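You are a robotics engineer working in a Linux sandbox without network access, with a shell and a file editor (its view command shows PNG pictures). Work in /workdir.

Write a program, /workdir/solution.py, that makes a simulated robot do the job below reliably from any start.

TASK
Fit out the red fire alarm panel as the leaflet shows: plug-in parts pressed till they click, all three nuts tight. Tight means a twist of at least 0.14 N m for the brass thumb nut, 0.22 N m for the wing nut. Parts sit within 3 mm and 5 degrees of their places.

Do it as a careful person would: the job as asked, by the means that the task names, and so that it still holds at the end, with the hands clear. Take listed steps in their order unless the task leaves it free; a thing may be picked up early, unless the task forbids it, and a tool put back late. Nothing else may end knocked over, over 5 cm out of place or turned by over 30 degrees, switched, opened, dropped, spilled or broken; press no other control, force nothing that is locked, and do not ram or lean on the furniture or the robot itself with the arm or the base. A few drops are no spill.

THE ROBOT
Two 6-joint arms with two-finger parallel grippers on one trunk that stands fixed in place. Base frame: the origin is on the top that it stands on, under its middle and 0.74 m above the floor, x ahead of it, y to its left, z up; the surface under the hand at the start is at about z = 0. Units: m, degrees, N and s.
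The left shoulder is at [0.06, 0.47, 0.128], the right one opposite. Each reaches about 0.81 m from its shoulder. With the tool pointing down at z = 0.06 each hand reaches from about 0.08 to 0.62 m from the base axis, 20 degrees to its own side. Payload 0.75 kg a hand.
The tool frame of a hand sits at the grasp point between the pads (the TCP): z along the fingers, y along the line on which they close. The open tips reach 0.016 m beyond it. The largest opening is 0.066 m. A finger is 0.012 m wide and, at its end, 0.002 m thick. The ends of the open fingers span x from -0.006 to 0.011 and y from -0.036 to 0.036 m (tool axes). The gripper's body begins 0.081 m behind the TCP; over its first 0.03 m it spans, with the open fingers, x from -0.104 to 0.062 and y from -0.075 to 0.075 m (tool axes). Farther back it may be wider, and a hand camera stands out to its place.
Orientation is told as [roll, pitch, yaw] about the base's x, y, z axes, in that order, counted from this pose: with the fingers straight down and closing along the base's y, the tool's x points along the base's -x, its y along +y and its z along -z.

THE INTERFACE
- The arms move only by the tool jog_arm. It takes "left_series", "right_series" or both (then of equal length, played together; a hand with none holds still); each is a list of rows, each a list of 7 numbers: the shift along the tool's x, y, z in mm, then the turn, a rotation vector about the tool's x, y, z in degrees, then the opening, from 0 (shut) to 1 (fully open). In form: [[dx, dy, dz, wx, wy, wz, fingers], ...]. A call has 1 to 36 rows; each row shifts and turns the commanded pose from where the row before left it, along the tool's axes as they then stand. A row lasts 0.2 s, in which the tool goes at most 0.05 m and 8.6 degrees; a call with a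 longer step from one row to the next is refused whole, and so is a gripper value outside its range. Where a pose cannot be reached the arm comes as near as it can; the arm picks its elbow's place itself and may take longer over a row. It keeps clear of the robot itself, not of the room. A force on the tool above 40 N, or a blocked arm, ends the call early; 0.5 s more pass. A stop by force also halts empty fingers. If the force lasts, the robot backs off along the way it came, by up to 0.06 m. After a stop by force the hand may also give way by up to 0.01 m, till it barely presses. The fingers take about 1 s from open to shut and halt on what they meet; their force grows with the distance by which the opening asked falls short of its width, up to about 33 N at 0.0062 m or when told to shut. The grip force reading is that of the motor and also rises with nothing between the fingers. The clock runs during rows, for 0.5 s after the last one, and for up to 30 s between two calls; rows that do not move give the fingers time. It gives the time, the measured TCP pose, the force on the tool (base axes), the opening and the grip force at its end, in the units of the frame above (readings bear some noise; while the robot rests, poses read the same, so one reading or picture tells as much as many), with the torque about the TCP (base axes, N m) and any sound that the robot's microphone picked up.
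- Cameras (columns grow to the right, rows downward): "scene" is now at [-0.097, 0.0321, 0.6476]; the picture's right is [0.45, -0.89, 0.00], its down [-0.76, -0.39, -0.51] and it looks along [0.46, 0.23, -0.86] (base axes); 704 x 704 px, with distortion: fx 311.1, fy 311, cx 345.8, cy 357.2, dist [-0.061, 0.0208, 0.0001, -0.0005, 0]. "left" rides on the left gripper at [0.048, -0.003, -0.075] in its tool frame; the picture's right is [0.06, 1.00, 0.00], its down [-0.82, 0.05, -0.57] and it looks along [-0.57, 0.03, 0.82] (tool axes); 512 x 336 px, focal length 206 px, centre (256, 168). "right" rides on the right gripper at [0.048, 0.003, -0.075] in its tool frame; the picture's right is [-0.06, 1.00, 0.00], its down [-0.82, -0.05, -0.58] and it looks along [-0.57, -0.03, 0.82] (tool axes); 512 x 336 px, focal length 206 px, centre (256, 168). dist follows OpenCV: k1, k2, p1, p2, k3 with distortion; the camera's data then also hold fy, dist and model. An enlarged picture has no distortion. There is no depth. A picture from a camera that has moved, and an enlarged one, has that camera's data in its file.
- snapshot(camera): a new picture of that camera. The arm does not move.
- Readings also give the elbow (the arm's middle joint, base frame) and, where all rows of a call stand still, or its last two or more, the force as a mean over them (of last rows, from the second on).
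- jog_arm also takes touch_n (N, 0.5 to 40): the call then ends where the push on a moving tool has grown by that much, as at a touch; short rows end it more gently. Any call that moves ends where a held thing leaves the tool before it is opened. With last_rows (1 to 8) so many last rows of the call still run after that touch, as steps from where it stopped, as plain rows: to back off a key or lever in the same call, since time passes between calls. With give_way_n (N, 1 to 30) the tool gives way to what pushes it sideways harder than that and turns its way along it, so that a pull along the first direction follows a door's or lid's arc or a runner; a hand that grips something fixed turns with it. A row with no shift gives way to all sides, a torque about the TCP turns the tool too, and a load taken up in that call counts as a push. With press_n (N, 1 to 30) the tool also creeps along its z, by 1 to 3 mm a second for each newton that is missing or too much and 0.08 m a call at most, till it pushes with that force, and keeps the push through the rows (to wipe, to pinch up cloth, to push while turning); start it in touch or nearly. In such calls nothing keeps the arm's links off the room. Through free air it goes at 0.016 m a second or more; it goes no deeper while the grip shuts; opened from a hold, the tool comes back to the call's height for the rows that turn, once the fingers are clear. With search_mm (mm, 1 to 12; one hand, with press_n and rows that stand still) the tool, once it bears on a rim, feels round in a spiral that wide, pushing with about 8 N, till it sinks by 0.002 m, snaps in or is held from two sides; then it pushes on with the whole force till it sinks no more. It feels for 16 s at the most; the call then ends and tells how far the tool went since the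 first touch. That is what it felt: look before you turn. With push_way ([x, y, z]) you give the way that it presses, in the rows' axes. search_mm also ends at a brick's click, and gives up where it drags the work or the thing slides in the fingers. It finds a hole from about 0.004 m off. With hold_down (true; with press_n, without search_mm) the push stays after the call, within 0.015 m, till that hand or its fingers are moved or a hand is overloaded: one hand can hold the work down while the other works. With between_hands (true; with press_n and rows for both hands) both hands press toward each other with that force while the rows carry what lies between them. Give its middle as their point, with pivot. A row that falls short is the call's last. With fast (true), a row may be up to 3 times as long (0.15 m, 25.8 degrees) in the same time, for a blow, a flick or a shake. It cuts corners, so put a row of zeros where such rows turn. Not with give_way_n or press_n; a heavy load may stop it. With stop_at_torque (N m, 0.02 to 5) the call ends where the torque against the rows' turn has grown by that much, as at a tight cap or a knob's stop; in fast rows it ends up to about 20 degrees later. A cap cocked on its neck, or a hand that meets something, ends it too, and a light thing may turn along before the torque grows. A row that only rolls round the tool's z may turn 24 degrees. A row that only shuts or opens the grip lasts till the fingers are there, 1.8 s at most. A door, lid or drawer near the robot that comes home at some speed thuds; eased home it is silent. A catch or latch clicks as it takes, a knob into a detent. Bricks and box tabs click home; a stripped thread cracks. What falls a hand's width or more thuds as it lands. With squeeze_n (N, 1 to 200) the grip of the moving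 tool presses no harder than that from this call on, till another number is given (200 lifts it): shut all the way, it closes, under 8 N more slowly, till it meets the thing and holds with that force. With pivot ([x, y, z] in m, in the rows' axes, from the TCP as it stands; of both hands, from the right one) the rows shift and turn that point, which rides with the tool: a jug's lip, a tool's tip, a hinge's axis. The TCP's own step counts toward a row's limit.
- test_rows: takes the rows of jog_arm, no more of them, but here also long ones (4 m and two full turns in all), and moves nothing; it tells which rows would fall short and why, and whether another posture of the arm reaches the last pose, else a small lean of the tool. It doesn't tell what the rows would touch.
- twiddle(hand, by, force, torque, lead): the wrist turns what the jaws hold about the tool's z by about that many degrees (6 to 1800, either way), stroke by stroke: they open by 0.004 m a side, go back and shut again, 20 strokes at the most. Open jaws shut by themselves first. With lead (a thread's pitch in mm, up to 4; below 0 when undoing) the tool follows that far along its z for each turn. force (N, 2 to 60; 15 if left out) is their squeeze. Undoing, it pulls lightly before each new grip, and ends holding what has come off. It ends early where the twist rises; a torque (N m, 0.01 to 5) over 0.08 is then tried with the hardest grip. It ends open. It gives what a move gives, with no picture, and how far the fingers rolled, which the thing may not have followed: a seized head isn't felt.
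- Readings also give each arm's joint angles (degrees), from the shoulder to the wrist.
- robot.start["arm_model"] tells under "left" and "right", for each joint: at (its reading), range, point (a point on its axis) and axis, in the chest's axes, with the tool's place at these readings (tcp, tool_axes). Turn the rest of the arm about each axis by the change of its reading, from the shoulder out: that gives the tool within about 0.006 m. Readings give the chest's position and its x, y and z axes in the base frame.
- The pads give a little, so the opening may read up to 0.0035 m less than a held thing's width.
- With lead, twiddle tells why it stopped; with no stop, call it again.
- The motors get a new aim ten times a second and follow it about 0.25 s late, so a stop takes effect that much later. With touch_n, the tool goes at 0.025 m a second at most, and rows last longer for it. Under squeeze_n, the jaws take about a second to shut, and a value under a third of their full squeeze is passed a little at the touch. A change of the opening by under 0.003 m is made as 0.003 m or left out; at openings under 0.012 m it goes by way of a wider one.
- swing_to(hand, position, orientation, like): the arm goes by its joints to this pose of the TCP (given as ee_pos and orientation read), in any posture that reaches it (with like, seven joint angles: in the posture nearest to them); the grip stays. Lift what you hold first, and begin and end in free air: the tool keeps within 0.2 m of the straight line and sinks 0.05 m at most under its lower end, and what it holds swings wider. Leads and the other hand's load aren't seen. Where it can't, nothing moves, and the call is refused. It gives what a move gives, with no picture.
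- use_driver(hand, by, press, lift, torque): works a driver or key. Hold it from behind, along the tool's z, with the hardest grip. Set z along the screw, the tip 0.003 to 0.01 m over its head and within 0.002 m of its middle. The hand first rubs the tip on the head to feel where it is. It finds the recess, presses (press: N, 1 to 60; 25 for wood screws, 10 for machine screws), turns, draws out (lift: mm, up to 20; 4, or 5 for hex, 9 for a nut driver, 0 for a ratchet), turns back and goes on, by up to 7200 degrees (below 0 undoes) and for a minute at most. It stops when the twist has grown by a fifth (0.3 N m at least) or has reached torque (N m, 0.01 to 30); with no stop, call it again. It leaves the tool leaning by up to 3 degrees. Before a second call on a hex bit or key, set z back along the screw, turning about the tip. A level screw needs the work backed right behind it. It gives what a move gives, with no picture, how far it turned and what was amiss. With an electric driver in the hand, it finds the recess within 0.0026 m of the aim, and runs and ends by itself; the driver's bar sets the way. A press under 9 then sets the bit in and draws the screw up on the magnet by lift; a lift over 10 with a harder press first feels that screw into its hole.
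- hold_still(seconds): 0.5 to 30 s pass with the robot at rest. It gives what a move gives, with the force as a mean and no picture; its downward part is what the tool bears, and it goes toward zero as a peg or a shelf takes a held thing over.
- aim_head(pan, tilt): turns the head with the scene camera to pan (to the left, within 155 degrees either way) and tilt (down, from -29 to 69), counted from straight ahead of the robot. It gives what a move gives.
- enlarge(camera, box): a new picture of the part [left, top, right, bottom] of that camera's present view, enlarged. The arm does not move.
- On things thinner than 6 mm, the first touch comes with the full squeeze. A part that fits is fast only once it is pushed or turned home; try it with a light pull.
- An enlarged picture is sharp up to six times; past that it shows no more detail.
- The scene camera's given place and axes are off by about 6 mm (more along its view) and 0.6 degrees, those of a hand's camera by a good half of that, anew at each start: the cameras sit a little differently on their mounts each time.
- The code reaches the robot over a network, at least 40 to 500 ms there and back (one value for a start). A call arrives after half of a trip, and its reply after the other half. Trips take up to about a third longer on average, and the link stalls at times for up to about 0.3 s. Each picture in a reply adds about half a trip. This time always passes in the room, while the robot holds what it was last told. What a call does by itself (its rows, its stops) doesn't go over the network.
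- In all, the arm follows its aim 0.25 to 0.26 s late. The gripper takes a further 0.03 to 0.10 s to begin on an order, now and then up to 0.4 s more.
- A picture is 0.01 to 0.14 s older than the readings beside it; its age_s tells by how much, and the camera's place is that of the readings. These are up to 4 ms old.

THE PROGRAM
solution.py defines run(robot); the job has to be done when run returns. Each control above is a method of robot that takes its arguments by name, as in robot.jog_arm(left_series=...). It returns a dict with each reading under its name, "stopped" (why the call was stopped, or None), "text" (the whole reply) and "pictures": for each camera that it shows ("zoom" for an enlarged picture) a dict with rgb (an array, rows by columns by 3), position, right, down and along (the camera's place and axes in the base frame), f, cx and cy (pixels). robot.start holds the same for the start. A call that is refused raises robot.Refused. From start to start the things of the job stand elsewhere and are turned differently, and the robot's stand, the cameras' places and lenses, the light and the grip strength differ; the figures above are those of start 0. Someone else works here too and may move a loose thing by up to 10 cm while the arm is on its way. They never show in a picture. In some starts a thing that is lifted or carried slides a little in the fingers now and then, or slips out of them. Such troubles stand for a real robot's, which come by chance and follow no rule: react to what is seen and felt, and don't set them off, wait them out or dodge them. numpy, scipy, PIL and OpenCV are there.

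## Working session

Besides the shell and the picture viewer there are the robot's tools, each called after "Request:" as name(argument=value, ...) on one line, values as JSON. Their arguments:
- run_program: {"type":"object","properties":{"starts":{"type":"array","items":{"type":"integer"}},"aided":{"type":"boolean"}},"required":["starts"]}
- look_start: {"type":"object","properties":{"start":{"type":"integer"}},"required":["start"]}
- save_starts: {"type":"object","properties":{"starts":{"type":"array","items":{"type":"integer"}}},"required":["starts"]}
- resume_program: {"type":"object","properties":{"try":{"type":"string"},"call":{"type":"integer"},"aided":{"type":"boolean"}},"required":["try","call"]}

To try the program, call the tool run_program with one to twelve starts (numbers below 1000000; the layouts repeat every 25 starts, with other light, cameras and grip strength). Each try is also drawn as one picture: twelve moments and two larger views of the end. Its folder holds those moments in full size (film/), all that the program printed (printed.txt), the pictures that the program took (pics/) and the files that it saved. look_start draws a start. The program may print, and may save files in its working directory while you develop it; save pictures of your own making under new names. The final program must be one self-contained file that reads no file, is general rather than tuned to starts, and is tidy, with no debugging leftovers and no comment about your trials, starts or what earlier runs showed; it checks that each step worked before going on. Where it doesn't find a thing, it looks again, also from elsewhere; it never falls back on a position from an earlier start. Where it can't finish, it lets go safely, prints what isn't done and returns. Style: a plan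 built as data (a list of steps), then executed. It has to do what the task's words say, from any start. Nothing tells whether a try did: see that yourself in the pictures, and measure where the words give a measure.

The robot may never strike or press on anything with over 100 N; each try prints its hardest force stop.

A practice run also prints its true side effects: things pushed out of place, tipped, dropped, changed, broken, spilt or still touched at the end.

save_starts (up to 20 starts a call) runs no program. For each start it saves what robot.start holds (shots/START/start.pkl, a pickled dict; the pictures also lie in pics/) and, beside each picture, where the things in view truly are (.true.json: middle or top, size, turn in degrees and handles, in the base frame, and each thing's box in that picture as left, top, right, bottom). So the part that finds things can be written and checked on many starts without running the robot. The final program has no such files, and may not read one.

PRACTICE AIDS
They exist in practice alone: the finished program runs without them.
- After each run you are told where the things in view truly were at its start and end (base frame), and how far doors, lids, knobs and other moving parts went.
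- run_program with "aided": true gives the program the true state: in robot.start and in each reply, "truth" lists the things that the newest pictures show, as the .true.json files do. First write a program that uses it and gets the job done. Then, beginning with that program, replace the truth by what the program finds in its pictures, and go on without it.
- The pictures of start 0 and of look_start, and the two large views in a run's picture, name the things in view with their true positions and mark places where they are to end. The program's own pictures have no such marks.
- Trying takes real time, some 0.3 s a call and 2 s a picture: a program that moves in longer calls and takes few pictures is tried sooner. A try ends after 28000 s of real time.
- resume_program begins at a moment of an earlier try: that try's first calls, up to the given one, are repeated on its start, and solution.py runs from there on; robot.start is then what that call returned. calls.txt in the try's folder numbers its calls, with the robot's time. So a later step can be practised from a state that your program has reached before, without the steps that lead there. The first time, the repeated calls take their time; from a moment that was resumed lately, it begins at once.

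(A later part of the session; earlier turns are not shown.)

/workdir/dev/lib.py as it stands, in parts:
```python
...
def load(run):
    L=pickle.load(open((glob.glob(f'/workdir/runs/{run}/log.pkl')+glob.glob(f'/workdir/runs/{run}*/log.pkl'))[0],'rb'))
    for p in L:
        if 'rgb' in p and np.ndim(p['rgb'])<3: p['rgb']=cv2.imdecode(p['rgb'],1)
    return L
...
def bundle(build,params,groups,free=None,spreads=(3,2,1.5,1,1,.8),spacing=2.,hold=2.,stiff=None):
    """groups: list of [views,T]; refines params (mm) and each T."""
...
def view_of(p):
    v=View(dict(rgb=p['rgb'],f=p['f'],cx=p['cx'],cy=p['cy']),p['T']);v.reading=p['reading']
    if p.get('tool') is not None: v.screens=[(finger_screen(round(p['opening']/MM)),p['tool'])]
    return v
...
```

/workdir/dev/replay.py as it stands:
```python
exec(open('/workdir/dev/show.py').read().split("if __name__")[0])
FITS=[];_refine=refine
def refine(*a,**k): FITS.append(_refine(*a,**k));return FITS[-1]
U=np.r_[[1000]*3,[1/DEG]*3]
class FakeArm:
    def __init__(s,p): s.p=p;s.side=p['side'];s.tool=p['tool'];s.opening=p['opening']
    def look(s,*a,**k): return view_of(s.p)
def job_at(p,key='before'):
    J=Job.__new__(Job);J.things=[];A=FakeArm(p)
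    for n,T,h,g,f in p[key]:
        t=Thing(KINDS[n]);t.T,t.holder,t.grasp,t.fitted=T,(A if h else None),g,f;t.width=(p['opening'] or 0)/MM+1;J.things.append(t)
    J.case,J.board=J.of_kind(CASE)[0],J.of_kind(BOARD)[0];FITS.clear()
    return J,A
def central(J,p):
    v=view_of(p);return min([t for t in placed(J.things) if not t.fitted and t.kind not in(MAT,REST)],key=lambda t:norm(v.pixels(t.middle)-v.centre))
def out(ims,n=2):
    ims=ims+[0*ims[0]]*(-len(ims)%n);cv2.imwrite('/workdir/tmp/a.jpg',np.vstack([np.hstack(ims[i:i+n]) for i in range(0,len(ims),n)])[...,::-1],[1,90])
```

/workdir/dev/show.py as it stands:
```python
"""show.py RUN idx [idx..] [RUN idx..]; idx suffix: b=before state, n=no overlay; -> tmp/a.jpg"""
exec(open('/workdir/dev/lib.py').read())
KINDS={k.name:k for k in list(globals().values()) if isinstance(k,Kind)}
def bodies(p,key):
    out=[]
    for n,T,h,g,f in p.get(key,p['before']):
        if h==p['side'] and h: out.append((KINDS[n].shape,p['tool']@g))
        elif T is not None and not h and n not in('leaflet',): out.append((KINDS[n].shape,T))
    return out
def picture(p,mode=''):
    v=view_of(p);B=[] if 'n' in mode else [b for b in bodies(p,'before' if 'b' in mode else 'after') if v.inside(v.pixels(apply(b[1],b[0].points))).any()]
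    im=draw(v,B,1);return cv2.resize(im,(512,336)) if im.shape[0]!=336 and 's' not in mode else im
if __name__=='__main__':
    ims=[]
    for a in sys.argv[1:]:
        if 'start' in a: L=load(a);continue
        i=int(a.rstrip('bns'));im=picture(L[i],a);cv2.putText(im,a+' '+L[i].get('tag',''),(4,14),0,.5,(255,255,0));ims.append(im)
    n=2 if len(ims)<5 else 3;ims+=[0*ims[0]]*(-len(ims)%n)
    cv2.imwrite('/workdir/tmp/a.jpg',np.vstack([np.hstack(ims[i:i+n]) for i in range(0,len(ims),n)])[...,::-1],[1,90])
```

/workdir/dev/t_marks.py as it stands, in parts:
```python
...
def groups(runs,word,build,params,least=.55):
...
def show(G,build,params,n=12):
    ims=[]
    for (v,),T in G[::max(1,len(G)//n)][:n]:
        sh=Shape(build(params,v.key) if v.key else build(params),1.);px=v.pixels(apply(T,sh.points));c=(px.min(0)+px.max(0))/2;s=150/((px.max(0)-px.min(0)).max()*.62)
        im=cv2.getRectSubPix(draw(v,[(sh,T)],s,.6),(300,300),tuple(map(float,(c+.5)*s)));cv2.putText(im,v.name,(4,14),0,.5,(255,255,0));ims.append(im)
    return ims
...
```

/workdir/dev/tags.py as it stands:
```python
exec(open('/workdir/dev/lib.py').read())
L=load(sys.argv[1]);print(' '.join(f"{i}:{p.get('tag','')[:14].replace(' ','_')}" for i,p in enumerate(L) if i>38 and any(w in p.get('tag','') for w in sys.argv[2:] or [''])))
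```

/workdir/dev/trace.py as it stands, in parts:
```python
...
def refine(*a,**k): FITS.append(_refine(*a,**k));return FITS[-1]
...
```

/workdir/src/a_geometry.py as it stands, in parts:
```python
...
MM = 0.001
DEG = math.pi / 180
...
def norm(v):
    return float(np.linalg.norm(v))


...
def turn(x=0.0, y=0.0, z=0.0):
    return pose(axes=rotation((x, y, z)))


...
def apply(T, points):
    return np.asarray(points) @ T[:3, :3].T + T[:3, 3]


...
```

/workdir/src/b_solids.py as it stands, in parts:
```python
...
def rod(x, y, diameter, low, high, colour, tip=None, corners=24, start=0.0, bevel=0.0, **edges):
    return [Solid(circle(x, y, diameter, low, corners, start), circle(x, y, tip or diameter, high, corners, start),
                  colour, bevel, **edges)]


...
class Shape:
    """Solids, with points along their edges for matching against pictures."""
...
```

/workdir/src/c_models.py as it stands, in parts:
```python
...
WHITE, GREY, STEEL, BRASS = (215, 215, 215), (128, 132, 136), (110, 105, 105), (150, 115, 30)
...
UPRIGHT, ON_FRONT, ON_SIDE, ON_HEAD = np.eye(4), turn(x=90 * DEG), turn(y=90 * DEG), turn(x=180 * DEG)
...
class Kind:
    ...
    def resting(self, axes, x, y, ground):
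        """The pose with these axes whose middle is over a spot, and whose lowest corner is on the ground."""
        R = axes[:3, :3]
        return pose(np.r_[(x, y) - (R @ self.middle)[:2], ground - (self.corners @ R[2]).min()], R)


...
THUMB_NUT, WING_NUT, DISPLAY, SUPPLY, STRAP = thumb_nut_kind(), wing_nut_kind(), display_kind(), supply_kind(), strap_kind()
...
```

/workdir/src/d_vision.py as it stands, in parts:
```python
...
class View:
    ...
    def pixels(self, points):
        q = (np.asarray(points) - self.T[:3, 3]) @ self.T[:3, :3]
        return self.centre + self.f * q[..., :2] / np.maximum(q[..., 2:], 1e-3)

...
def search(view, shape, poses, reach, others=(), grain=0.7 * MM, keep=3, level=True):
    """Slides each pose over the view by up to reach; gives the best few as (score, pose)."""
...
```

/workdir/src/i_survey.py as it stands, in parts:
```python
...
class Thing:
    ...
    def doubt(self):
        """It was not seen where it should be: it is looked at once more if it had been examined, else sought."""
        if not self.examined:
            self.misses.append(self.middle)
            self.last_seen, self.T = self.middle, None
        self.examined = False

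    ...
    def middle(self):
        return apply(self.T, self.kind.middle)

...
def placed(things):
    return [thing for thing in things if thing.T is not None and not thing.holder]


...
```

View /workdir/tmp/a.jpg

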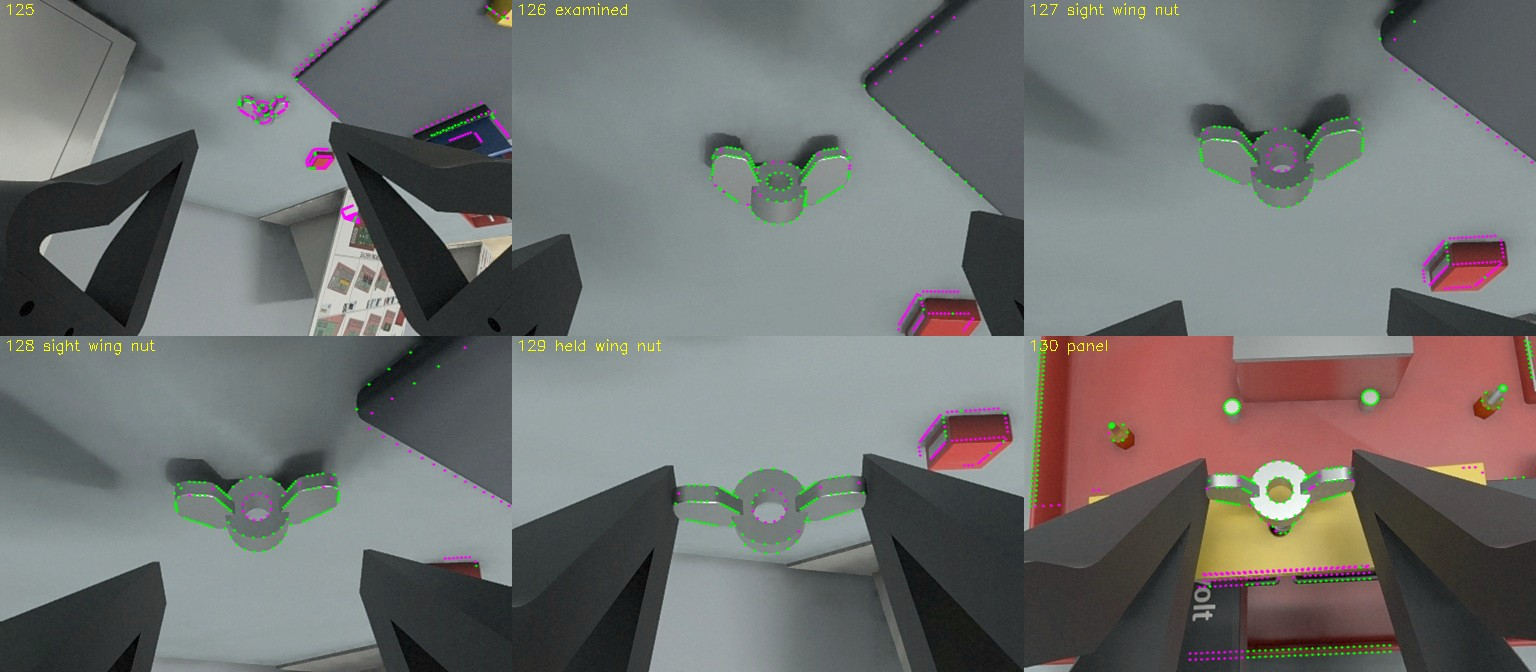

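```bash
cd /workdir && awk '/^STEP 2/{f=1} /^STEP 6/{f=0} f' runs/016_start5/trace.txt | grep -v -E "^   [0-9]+s" | cut -c1-170 | head -24; python3 dev/tags.py 016_start5 | cut -c400-900; python3 dev/show.py 016_start5 69b 70b 70n 72b
```

```text
STEP 2 thumb nut
 route thumb nut rr cost 7.5 w=20.0 cpu 41
 * examine
  sight #69 [0.45, 0.46, 0.46, 0.43, 0.45, 0.46, 0.47, 0.47, 0.47, 0.37] [ 1.7  1.8 -3.1 -2.8  0.3  1.8] at [ 294.8 -187.9    6.9] low -3.4
 route thumb nut rr cost 7.4 w=20.0 cpu 48
 * pick
  sight #70 [0.5, 0.5, 0.48, 0.32] [-0.3 -0.7 -1.7  3.  -0.2  1.3] at [ 294.4 -188.7    5.2] low -4.7
TROUBLE the thumb nut is not where it was
 * recover
 route thumb nut rr cost 7.3 w=20.0 cpu 54
 * examine
  sight #73 [0.44, 0.45, 0.45, 0.48, 0.48, 0.48, 0.48, 0.48, 0.48, 0.36] [ 0.6  1.9  0.4 -2.9  0.2 -1.2] at [ 295.  -186.8    5.6] low -4.7
 route thumb nut rr cost 7.4 w=20.0 cpu 60
 * pick
  sight #74 [0.51, 0.47, 0.47, 0.32] [-0.6 -1.9 -1.1  3.3 -0.2  1.7] at [ 294.4 -188.6    4.4] low -5.5
TROUBLE the thumb nut is not where it was
 * recover
 route thumb nut rr cost 7.3 w=20.0 cpu 66
 * examine
  sight #77 [0.43, 0.5, 0.43, 0.48, 0.49, 0.49, 0.49, 0.49, 0.49, 0.36] [-0.1  2.9 -0.3 -2.1 -0.6  0.8] at [ 294.3 -185.7    4.1] low -5.9
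 route thumb nut rr cost 7.4 w=20.0 cpu 73
 * pick
  sight #78 [0.54, 0.52, 0.52, 0.32] [ 0.1 -2.6  0.1  1.9 -0.1 -0.5] at [ 294.4 -188.3    4.2] low -5.7
TROUBLE the thumb nut is not where it was
ined 74:sight_thumb_nu 75: 76: 77:examined 78:sight_thumb_nu 79: 80: 81:examined 82: 83: 84:examined 85:sight_white_pl 86:sight_white_pl 87:held_white_plu 88:held_white_plu 89:sight_white_pl 90:sight_white_pl 91:held_white_plu 92:held_white_plu 93:sight_white_pl 94:sight_white_pl 95:held_white_plu 96:panel 97:panel 98:panel 99:panel 100:panel 101:held_white_plu 102:sight_white_pl 103:sight_white_pl 104:held_white_plu 105:panel 106:panel 107:panel 108:panel 109:held_white_plu 110:sight_white_pl 11
```

View /workdir/tmp/a.jpg

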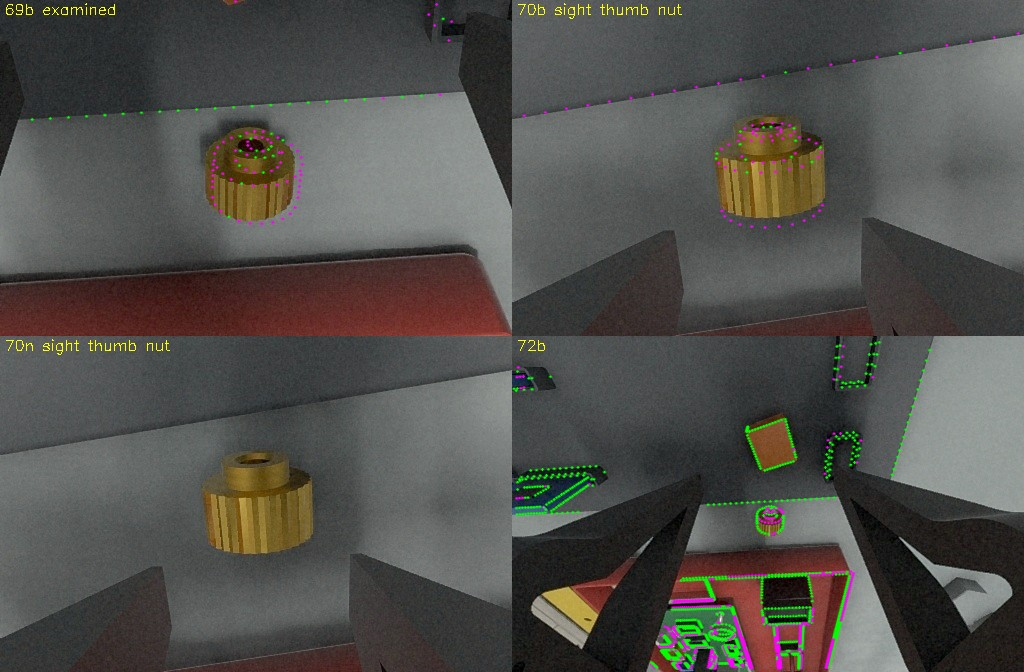

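```bash
cd /workdir && cat dev/t_marks.py | head -40; sed -n '/^def bundle/,/^def [a-z]*(/p' dev/lib.py | head -50
```

```text
exec(open('/workdir/dev/replay.py').read())
def groups(runs,word,build,params,least=.55):
    G=[];shape=Shape(build(params),1.)
    for r in runs:
        for i,p in enumerate(load(r)):
            tag=p.get('tag','')
            if i<40 or word not in tag or 'after' not in p: continue
            v=view_of(p);c=[]
            for key in('before','after'):
                J,A=job_at(p,key);t=J.held_by(A)
                if t: T=p['tool']@t.grasp
                else:
                    t=min([t for t in placed(J.things) if word in t.kind.name],key=lambda t:norm(v.pixels(t.middle)-v.centre));T=t.T
                if hasattr(t.kind,'tint') and 'plug' in word: shape=Shape(build({**params},t.kind.name),1.)
                c.append(refine([v],shape,T,doubt(2*MM,2*DEG),spreads=(6,3,1.5,1)))
            f=max(c,key=lambda f:f.score);v.key=t.kind.name if 'plug' in word else None;v.name=f'{r[-1]}#{i}'
            if f.score>least: G.append([[v],f.T])
    return G
def show(G,build,params,n=12):
    ims=[]
    for (v,),T in G[::max(1,len(G)//n)][:n]:
        sh=Shape(build(params,v.key) if v.key else build(params),1.);px=v.pixels(apply(T,sh.points));c=(px.min(0)+px.max(0))/2;s=150/((px.max(0)-px.min(0)).max()*.62)
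        im=cv2.getRectSubPix(draw(v,[(sh,T)],s,.6),(300,300),tuple(map(float,(c+.5)*s)));cv2.putText(im,v.name,(4,14),0,.5,(255,255,0));ims.append(im)
    return ims
COL=dict(orange=ORANGE,blue=BLUE,yellow=YELLOW,white=WHITE)
def plug(p,name='orange'):
    c=COL[name.split()[0]];L,W,H,nw,nh=p['L'],p['W'],p['H'],p['nw'],p['nh']
    s=box(0,0,L,W,nh,H,c,p['b'])+box(0,nw/2,L,W-nw,0,nh+1,c,p['b2'],rims=(True,False))
    for i in(-1,0,1): s+=rod(i*p['sp'],p['sy'],p['sd'],H-1,H+.05,(150,150,150),corners=12,**TOP_RIM)+box(i*p['hp'],-W/2+.45,p['hw'],1,p['h0'],p['h1'],(45,40,42))
    return s
if __name__=='__main__':
    P=dict(L=24.,W=13.,H=21.,nw=3.,nh=3.,b=.8,b2=.5,sp=7.5,sy=0.,sd=4.5,hp=7.5,hw=5.,h0=10.,h1=15.)
    G=groups(['016_start0','016_start1','016_start7','016_start9','016_start5'],'plug',plug,P,.5);print(len(G))
    bundle(plug,P,G,[k for k in P if k not in('L','b','b2')],spacing=1.,stiff=doubt(2*MM,2*DEG))
    out(show(G,plug,P,15),5)
def bundle(build,params,groups,free=None,spreads=(3,2,1.5,1,1,.8),spacing=2.,hold=2.,stiff=None):
    """groups: list of [views,T]; refines params (mm) and each T."""
    free=list(free or params);p0=dict(params)
    for spread in spreads:
        cache={}
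        def get(key):
            if key not in cache:
                bd=(lambda p:build(p,key)) if key is not None else build
                shape=Shape(bd(params),spacing);D=[]
                for k in free:
                    for e in (1e-4,-1e-4):
                        s2=Shape(bd({**params,k:params[k]+e}),spacing)
                        if len(s2.points)==len(shape.points): D.append((s2.points-shape.points)/e);break
                    else: D.append(0*shape.points)
                cache[key]=shape,np.stack(D,-1)
            return cache[key]
        data=[]
        for g in groups:
            d=[]
            for v in g[0]:
                shape,D=get(getattr(v,'key',None));o=Outline(v,shape,g[1],getattr(v,'others',()),most=1500)
                if len(o.points)<6: continue
                o.measure(int(2.5*spread+2));J=o.rates(g[1][:3,3])
                d.append((o,np.c_[J,np.einsum('ni,nik->nk',J[:,:3]@g[1][:3,:3],D[o.index])]))
            data.append(d)
        n=len(free);dp=np.zeros(n);steps=np.zeros((len(groups),6));K=doubt(.02,.1) if stiff is None else stiff
        for it in range(5):
            H=np.eye(n)/hold**2;b=-np.array([params[k]-p0[k] for k in free])/hold**2;keep=[]
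            for d,st in zip(data,steps):
                A=np.zeros((6+n,6+n));c=np.zeros(6+n);A[:6,:6]=K
                for o,J in d:
                    off,w=o.match(J@np.r_[st,dp],spread);w=w/(.5+spread)**2;A+=(J.T*w)@J;c+=J.T@(w*off)
                Ai=np.linalg.inv(A[:6,:6]);H+=A[6:,6:]-A[6:,:6]@Ai@A[:6,6:];b+=c[6:]-A[6:,:6]@Ai@c[:6];keep.append((Ai,A[:6,6:],c[:6]))
            dp=np.linalg.solve(H,b);steps=np.array([Ai@(c-B@dp) for Ai,B,c in keep])
        for k,d in zip(free,dp): params[k]+=d
        for g,st in zip(groups,steps): g[1]=nudged(g[1],st)
    sd=np.sqrt(np.diag(np.linalg.inv(H)))
    print(' '.join(f'{k}={params[k]:.2f}'+(f'({s:.2f})' if s>.08 else '') for k,s in zip(free,sd)))
    return params
def plot(series,title='',size=(300,220),lines=False):
```

```bash
cd /workdir && cat > tmp/t4.py <<'E'
exec(open('/workdir/dev/t_marks.py').read().split("if __name__")[0])
def nut(p): return rod(0,0,p['D'],p['n'],p['H'],BRASS)+rod(0,0,p['d'],0,p['n'],BRASS,corners=16)+rod(0,0,p['hole'],-.02,p['H']+.02,(40,30,10),corners=12,sides=False)
P=dict(D=19.8,n=4.,H=14.3,d=11.8,hole=5.5)
G=groups(['016_start0','016_start1','016_start8','016_start5'],'thumb',nut,P,.5);print(len(G))
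L=load('016_start5')
for i in (69,70,73,74,77,78):
    p=L[i];v=view_of(p);J,A=job_at(L[69]);t=min([t for t in placed(J.things) if t.kind is THUMB_NUT],key=lambda t:norm(v.pixels(t.middle)-v.centre))
    sh=Shape(nut(P),1.);ps=[THUMB_NUT.resting(turn(z=a*DEG)@ON_FRONT,*t.middle[:2],0) for a in range(0,360,6)]
    fs=[refine([v],sh,T,doubt((5*MM,5*MM,.5*MM),(2*DEG,2*DEG,10*DEG)),spreads=(4,2,1)) for _,T in search(v,sh,ps,8*MM,keep=5)]
    f=max(fs,key=lambda f:f.score);print(i,round(f.score,2),apply(f.T,THUMB_NUT.middle)*1000,f.T[:3,2].round(2));v.key=None;v.name=f'5#{i}';G.append([[v],f.T])
bundle(nut,P,G,spacing=1.,stiff=doubt(2*MM,2*DEG))
out(show(G[-6:],nut,P,6)+show(G[:-6],nut,P,4),5)
E
python3 tmp/t4.py
```

```text
21
69 0.57 [ 294.74  -190.091    9.5  ] [ 0.08  1.   -0.02]
70 0.5 [ 294.339 -190.118    9.426] [0.09 1.   0.  ]
73 0.56 [ 294.816 -190.303    9.508] [ 0.08  1.   -0.02]
74 0.53 [ 294.496 -190.366    9.429] [0.09 1.   0.  ]
77 0.56 [ 294.479 -190.44     9.484] [ 0.08  1.   -0.02]
78 0.51 [ 294.395 -190.16     9.35 ] [0.08 1.   0.  ]
D=19.86 n=3.87 H=14.02 d=11.96(0.08) hole=5.67
```

View /workdir/tmp/a.jpg

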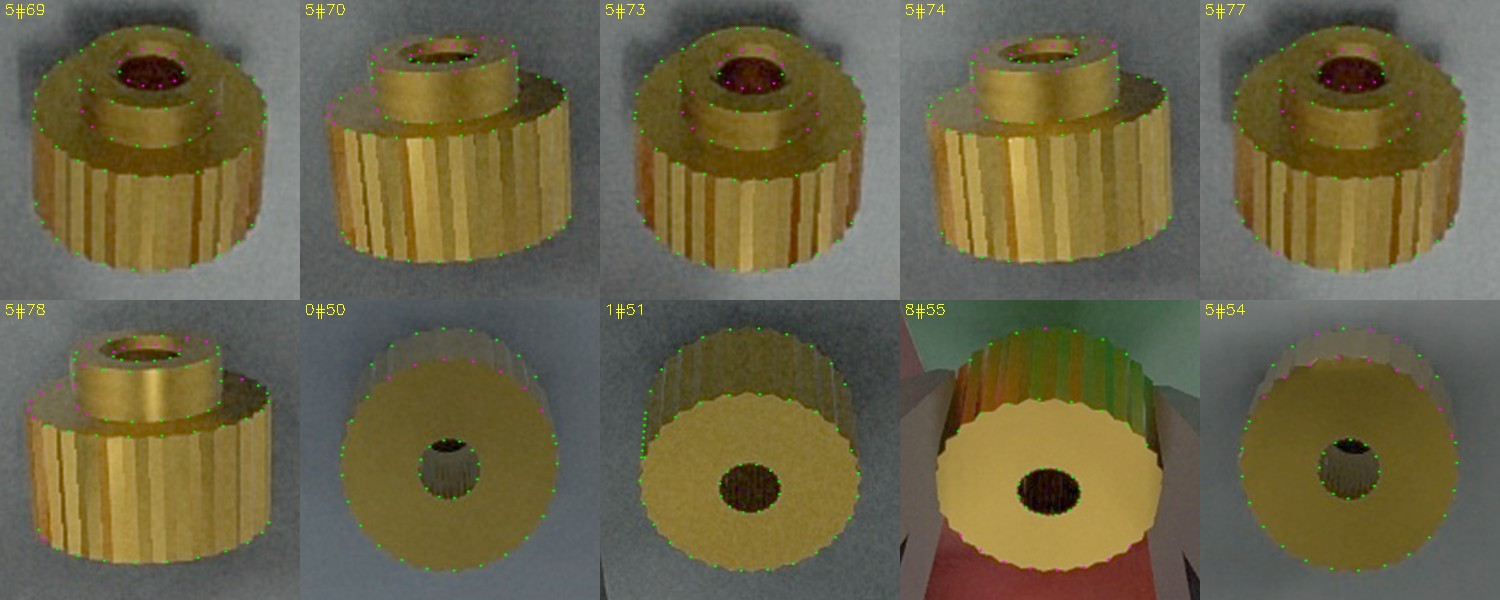

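```bash
cd /workdir && ls tmp | grep -v -E "found|map" | head -40; for d in runs/00[1-5]*; do echo $d $(ls $d/pics | grep -c png); done; grep -A12 "^STEP 15" runs/016_start6/trace.txt | head -1; awk '/^STEP 15/{f=1} f' runs/016_start6/trace.txt | grep -B7 -A6 -m1 "entered" | cut -c1-150
```

```text
a.jpg
a.png
a1.py
b.jpg
boardG.pkl
case.pkl
case2.pkl
case3.pkl
case4.pkl
fing.py
head0.npy
head1.npy
head10.npy
head11.npy
head2.npy
head3.npy
head4.npy
head5.npy
head6.npy
head7.npy
head8.npy
head9.npy
headerr0.npy
headerr1.npy
headerr10.npy
headerr11.npy
headerr2.npy
headerr3.npy
headerr4.npy
headerr5.npy
headerr6.npy
headerr7.npy
headerr8.npy
headerr9.npy
i_survey_ring.py
lag.pkl
lag_011_start1_left.pkl
lag_011_start1_right.pkl
lag_011_start3_left.pkl
lag_011_start3_right.pkl
runs/002_start0 11
runs/003_start4 16
runs/004_start4 5
runs/005_start4 47
STEP 15 power supply
   186s r n=1 d=[ 0.4  0.2 -2.1] err=[-0.1  0.3  0.4  0.3  0.2 -0.2] F=[1.1 3.5 3.6]   
   187s r n=1 d=[-0.1 -0.7 -3.2] err=[-0.2 -0.4 -0.7 -0.   0.2  0. ] F=[0.3 1.  2.5]   
   188s r n=1 d=[-0.2  0.  -2.5] err=[-0.4 -0.4 -2.5 -0.4  0.2  0. ] F=[-2.2 -2.8  2.3]   
   189s r n=1 d=[ 0.4  0.3 -0.2] err=[ 0.  -0.2  0.7 -0.1  0.1  0. ] F=[2.6 1.3 1.7]   
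   190s r n=1 d=[-0.4 -0.4 -5.8] err=[-0.4 -0.4 -3.3 -0.3  0.1 -0.1] F=[1.7 0.3 3.3] push=2  
   191s r n=1 d=[ 0.2  0.4 -2.4] err=[0.2 0.4 0.1 0.  0.  0. ] F=[ 3.3  3.  10.3] push=2  
   192s r n=1 d=[0.2 0.2 0. ] err=[ 0.2  0.2  2.5  0.1 -0.1  0.1] F=[ 4.2  3.1 14.2] push=2  
  entered h 0.4 tilt 1
   194s r n=2 d=[ 0.1 -0.2 -0.4] err=[ 0.1 -0.2  0.6  0.  -0.  -0.1] F=[ 0.6 -1.3 21.7] push=10  
   195s r n=2 d=[-0.  -0.2 -0.9] err=[-0.  -0.2  0.1  0.  -0.1  0. ] F=[ 1.  -0.3 29.5] push=16  
   196s r n=2 d=[-0.7 -0.3 -7.1] err=[-0.7 -0.3 -6.1 -0.3  0.3  0. ] F=[ 5.3  3.9 32.5] push=22  
   !! stopped in row 4 (right hand): the force on the tool passed its limit at 40 N (the readings are from after the stop); the commanded pose is now 
   198s r n=2 d=[-0.9 -0.1 -8. ] err=[-0.9 -0.1 -7.  -0.3  0.5  0. ] F=[ 4.9  3.7 41.4] push=28 stopped in row 4 (right hand): the force on the tool p
TROUBLE the right arm was stopped: stopped in row 4 (right hand): the force on the tool passed its limit at 40 N (the readings are from after the stop
```

```bash
cd /workdir && ls runs/002_start0/pics runs/003_start4/pics | grep png | tr '\n' ' '; python3 - <<'E'
import cv2,glob,numpy as np
fs=sorted(glob.glob('runs/002_start0/pics/*zoom*.png'))+sorted(glob.glob('runs/001*/pics/*zoom*.png'))
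ims=[cv2.resize(cv2.imread(f),(200,200)) for f in fs][:21]
for im,f in zip(ims,fs): cv2.putText(im,f[5:8]+f.split('/')[-1][:3],(2,12),0,.45,(0,255,255))
ims+=[0*ims[0]]*(-len(ims)%7)
cv2.imwrite('tmp/a.jpg',np.vstack([np.hstack(ims[i:i+7]) for i in range(0,len(ims),7)]))
E
```

```text
000_left.png 000_right.png 000_scene.png 001_zoom.png 002_zoom.png 003_zoom.png 004_zoom.png 005_zoom.png 006_zoom.png 007_zoom.png 008_zoom.png 000_left.png 000_right.png 000_scene.png 001_zoom.png 002_zoom.png 003_zoom.png 004_zoom.png 005_zoom.png 006_zoom.png 007_zoom.png 008_zoom.png 009_zoom.png 010_zoom.png 011_zoom.png 012_zoom.png 013_zoom.png 
```

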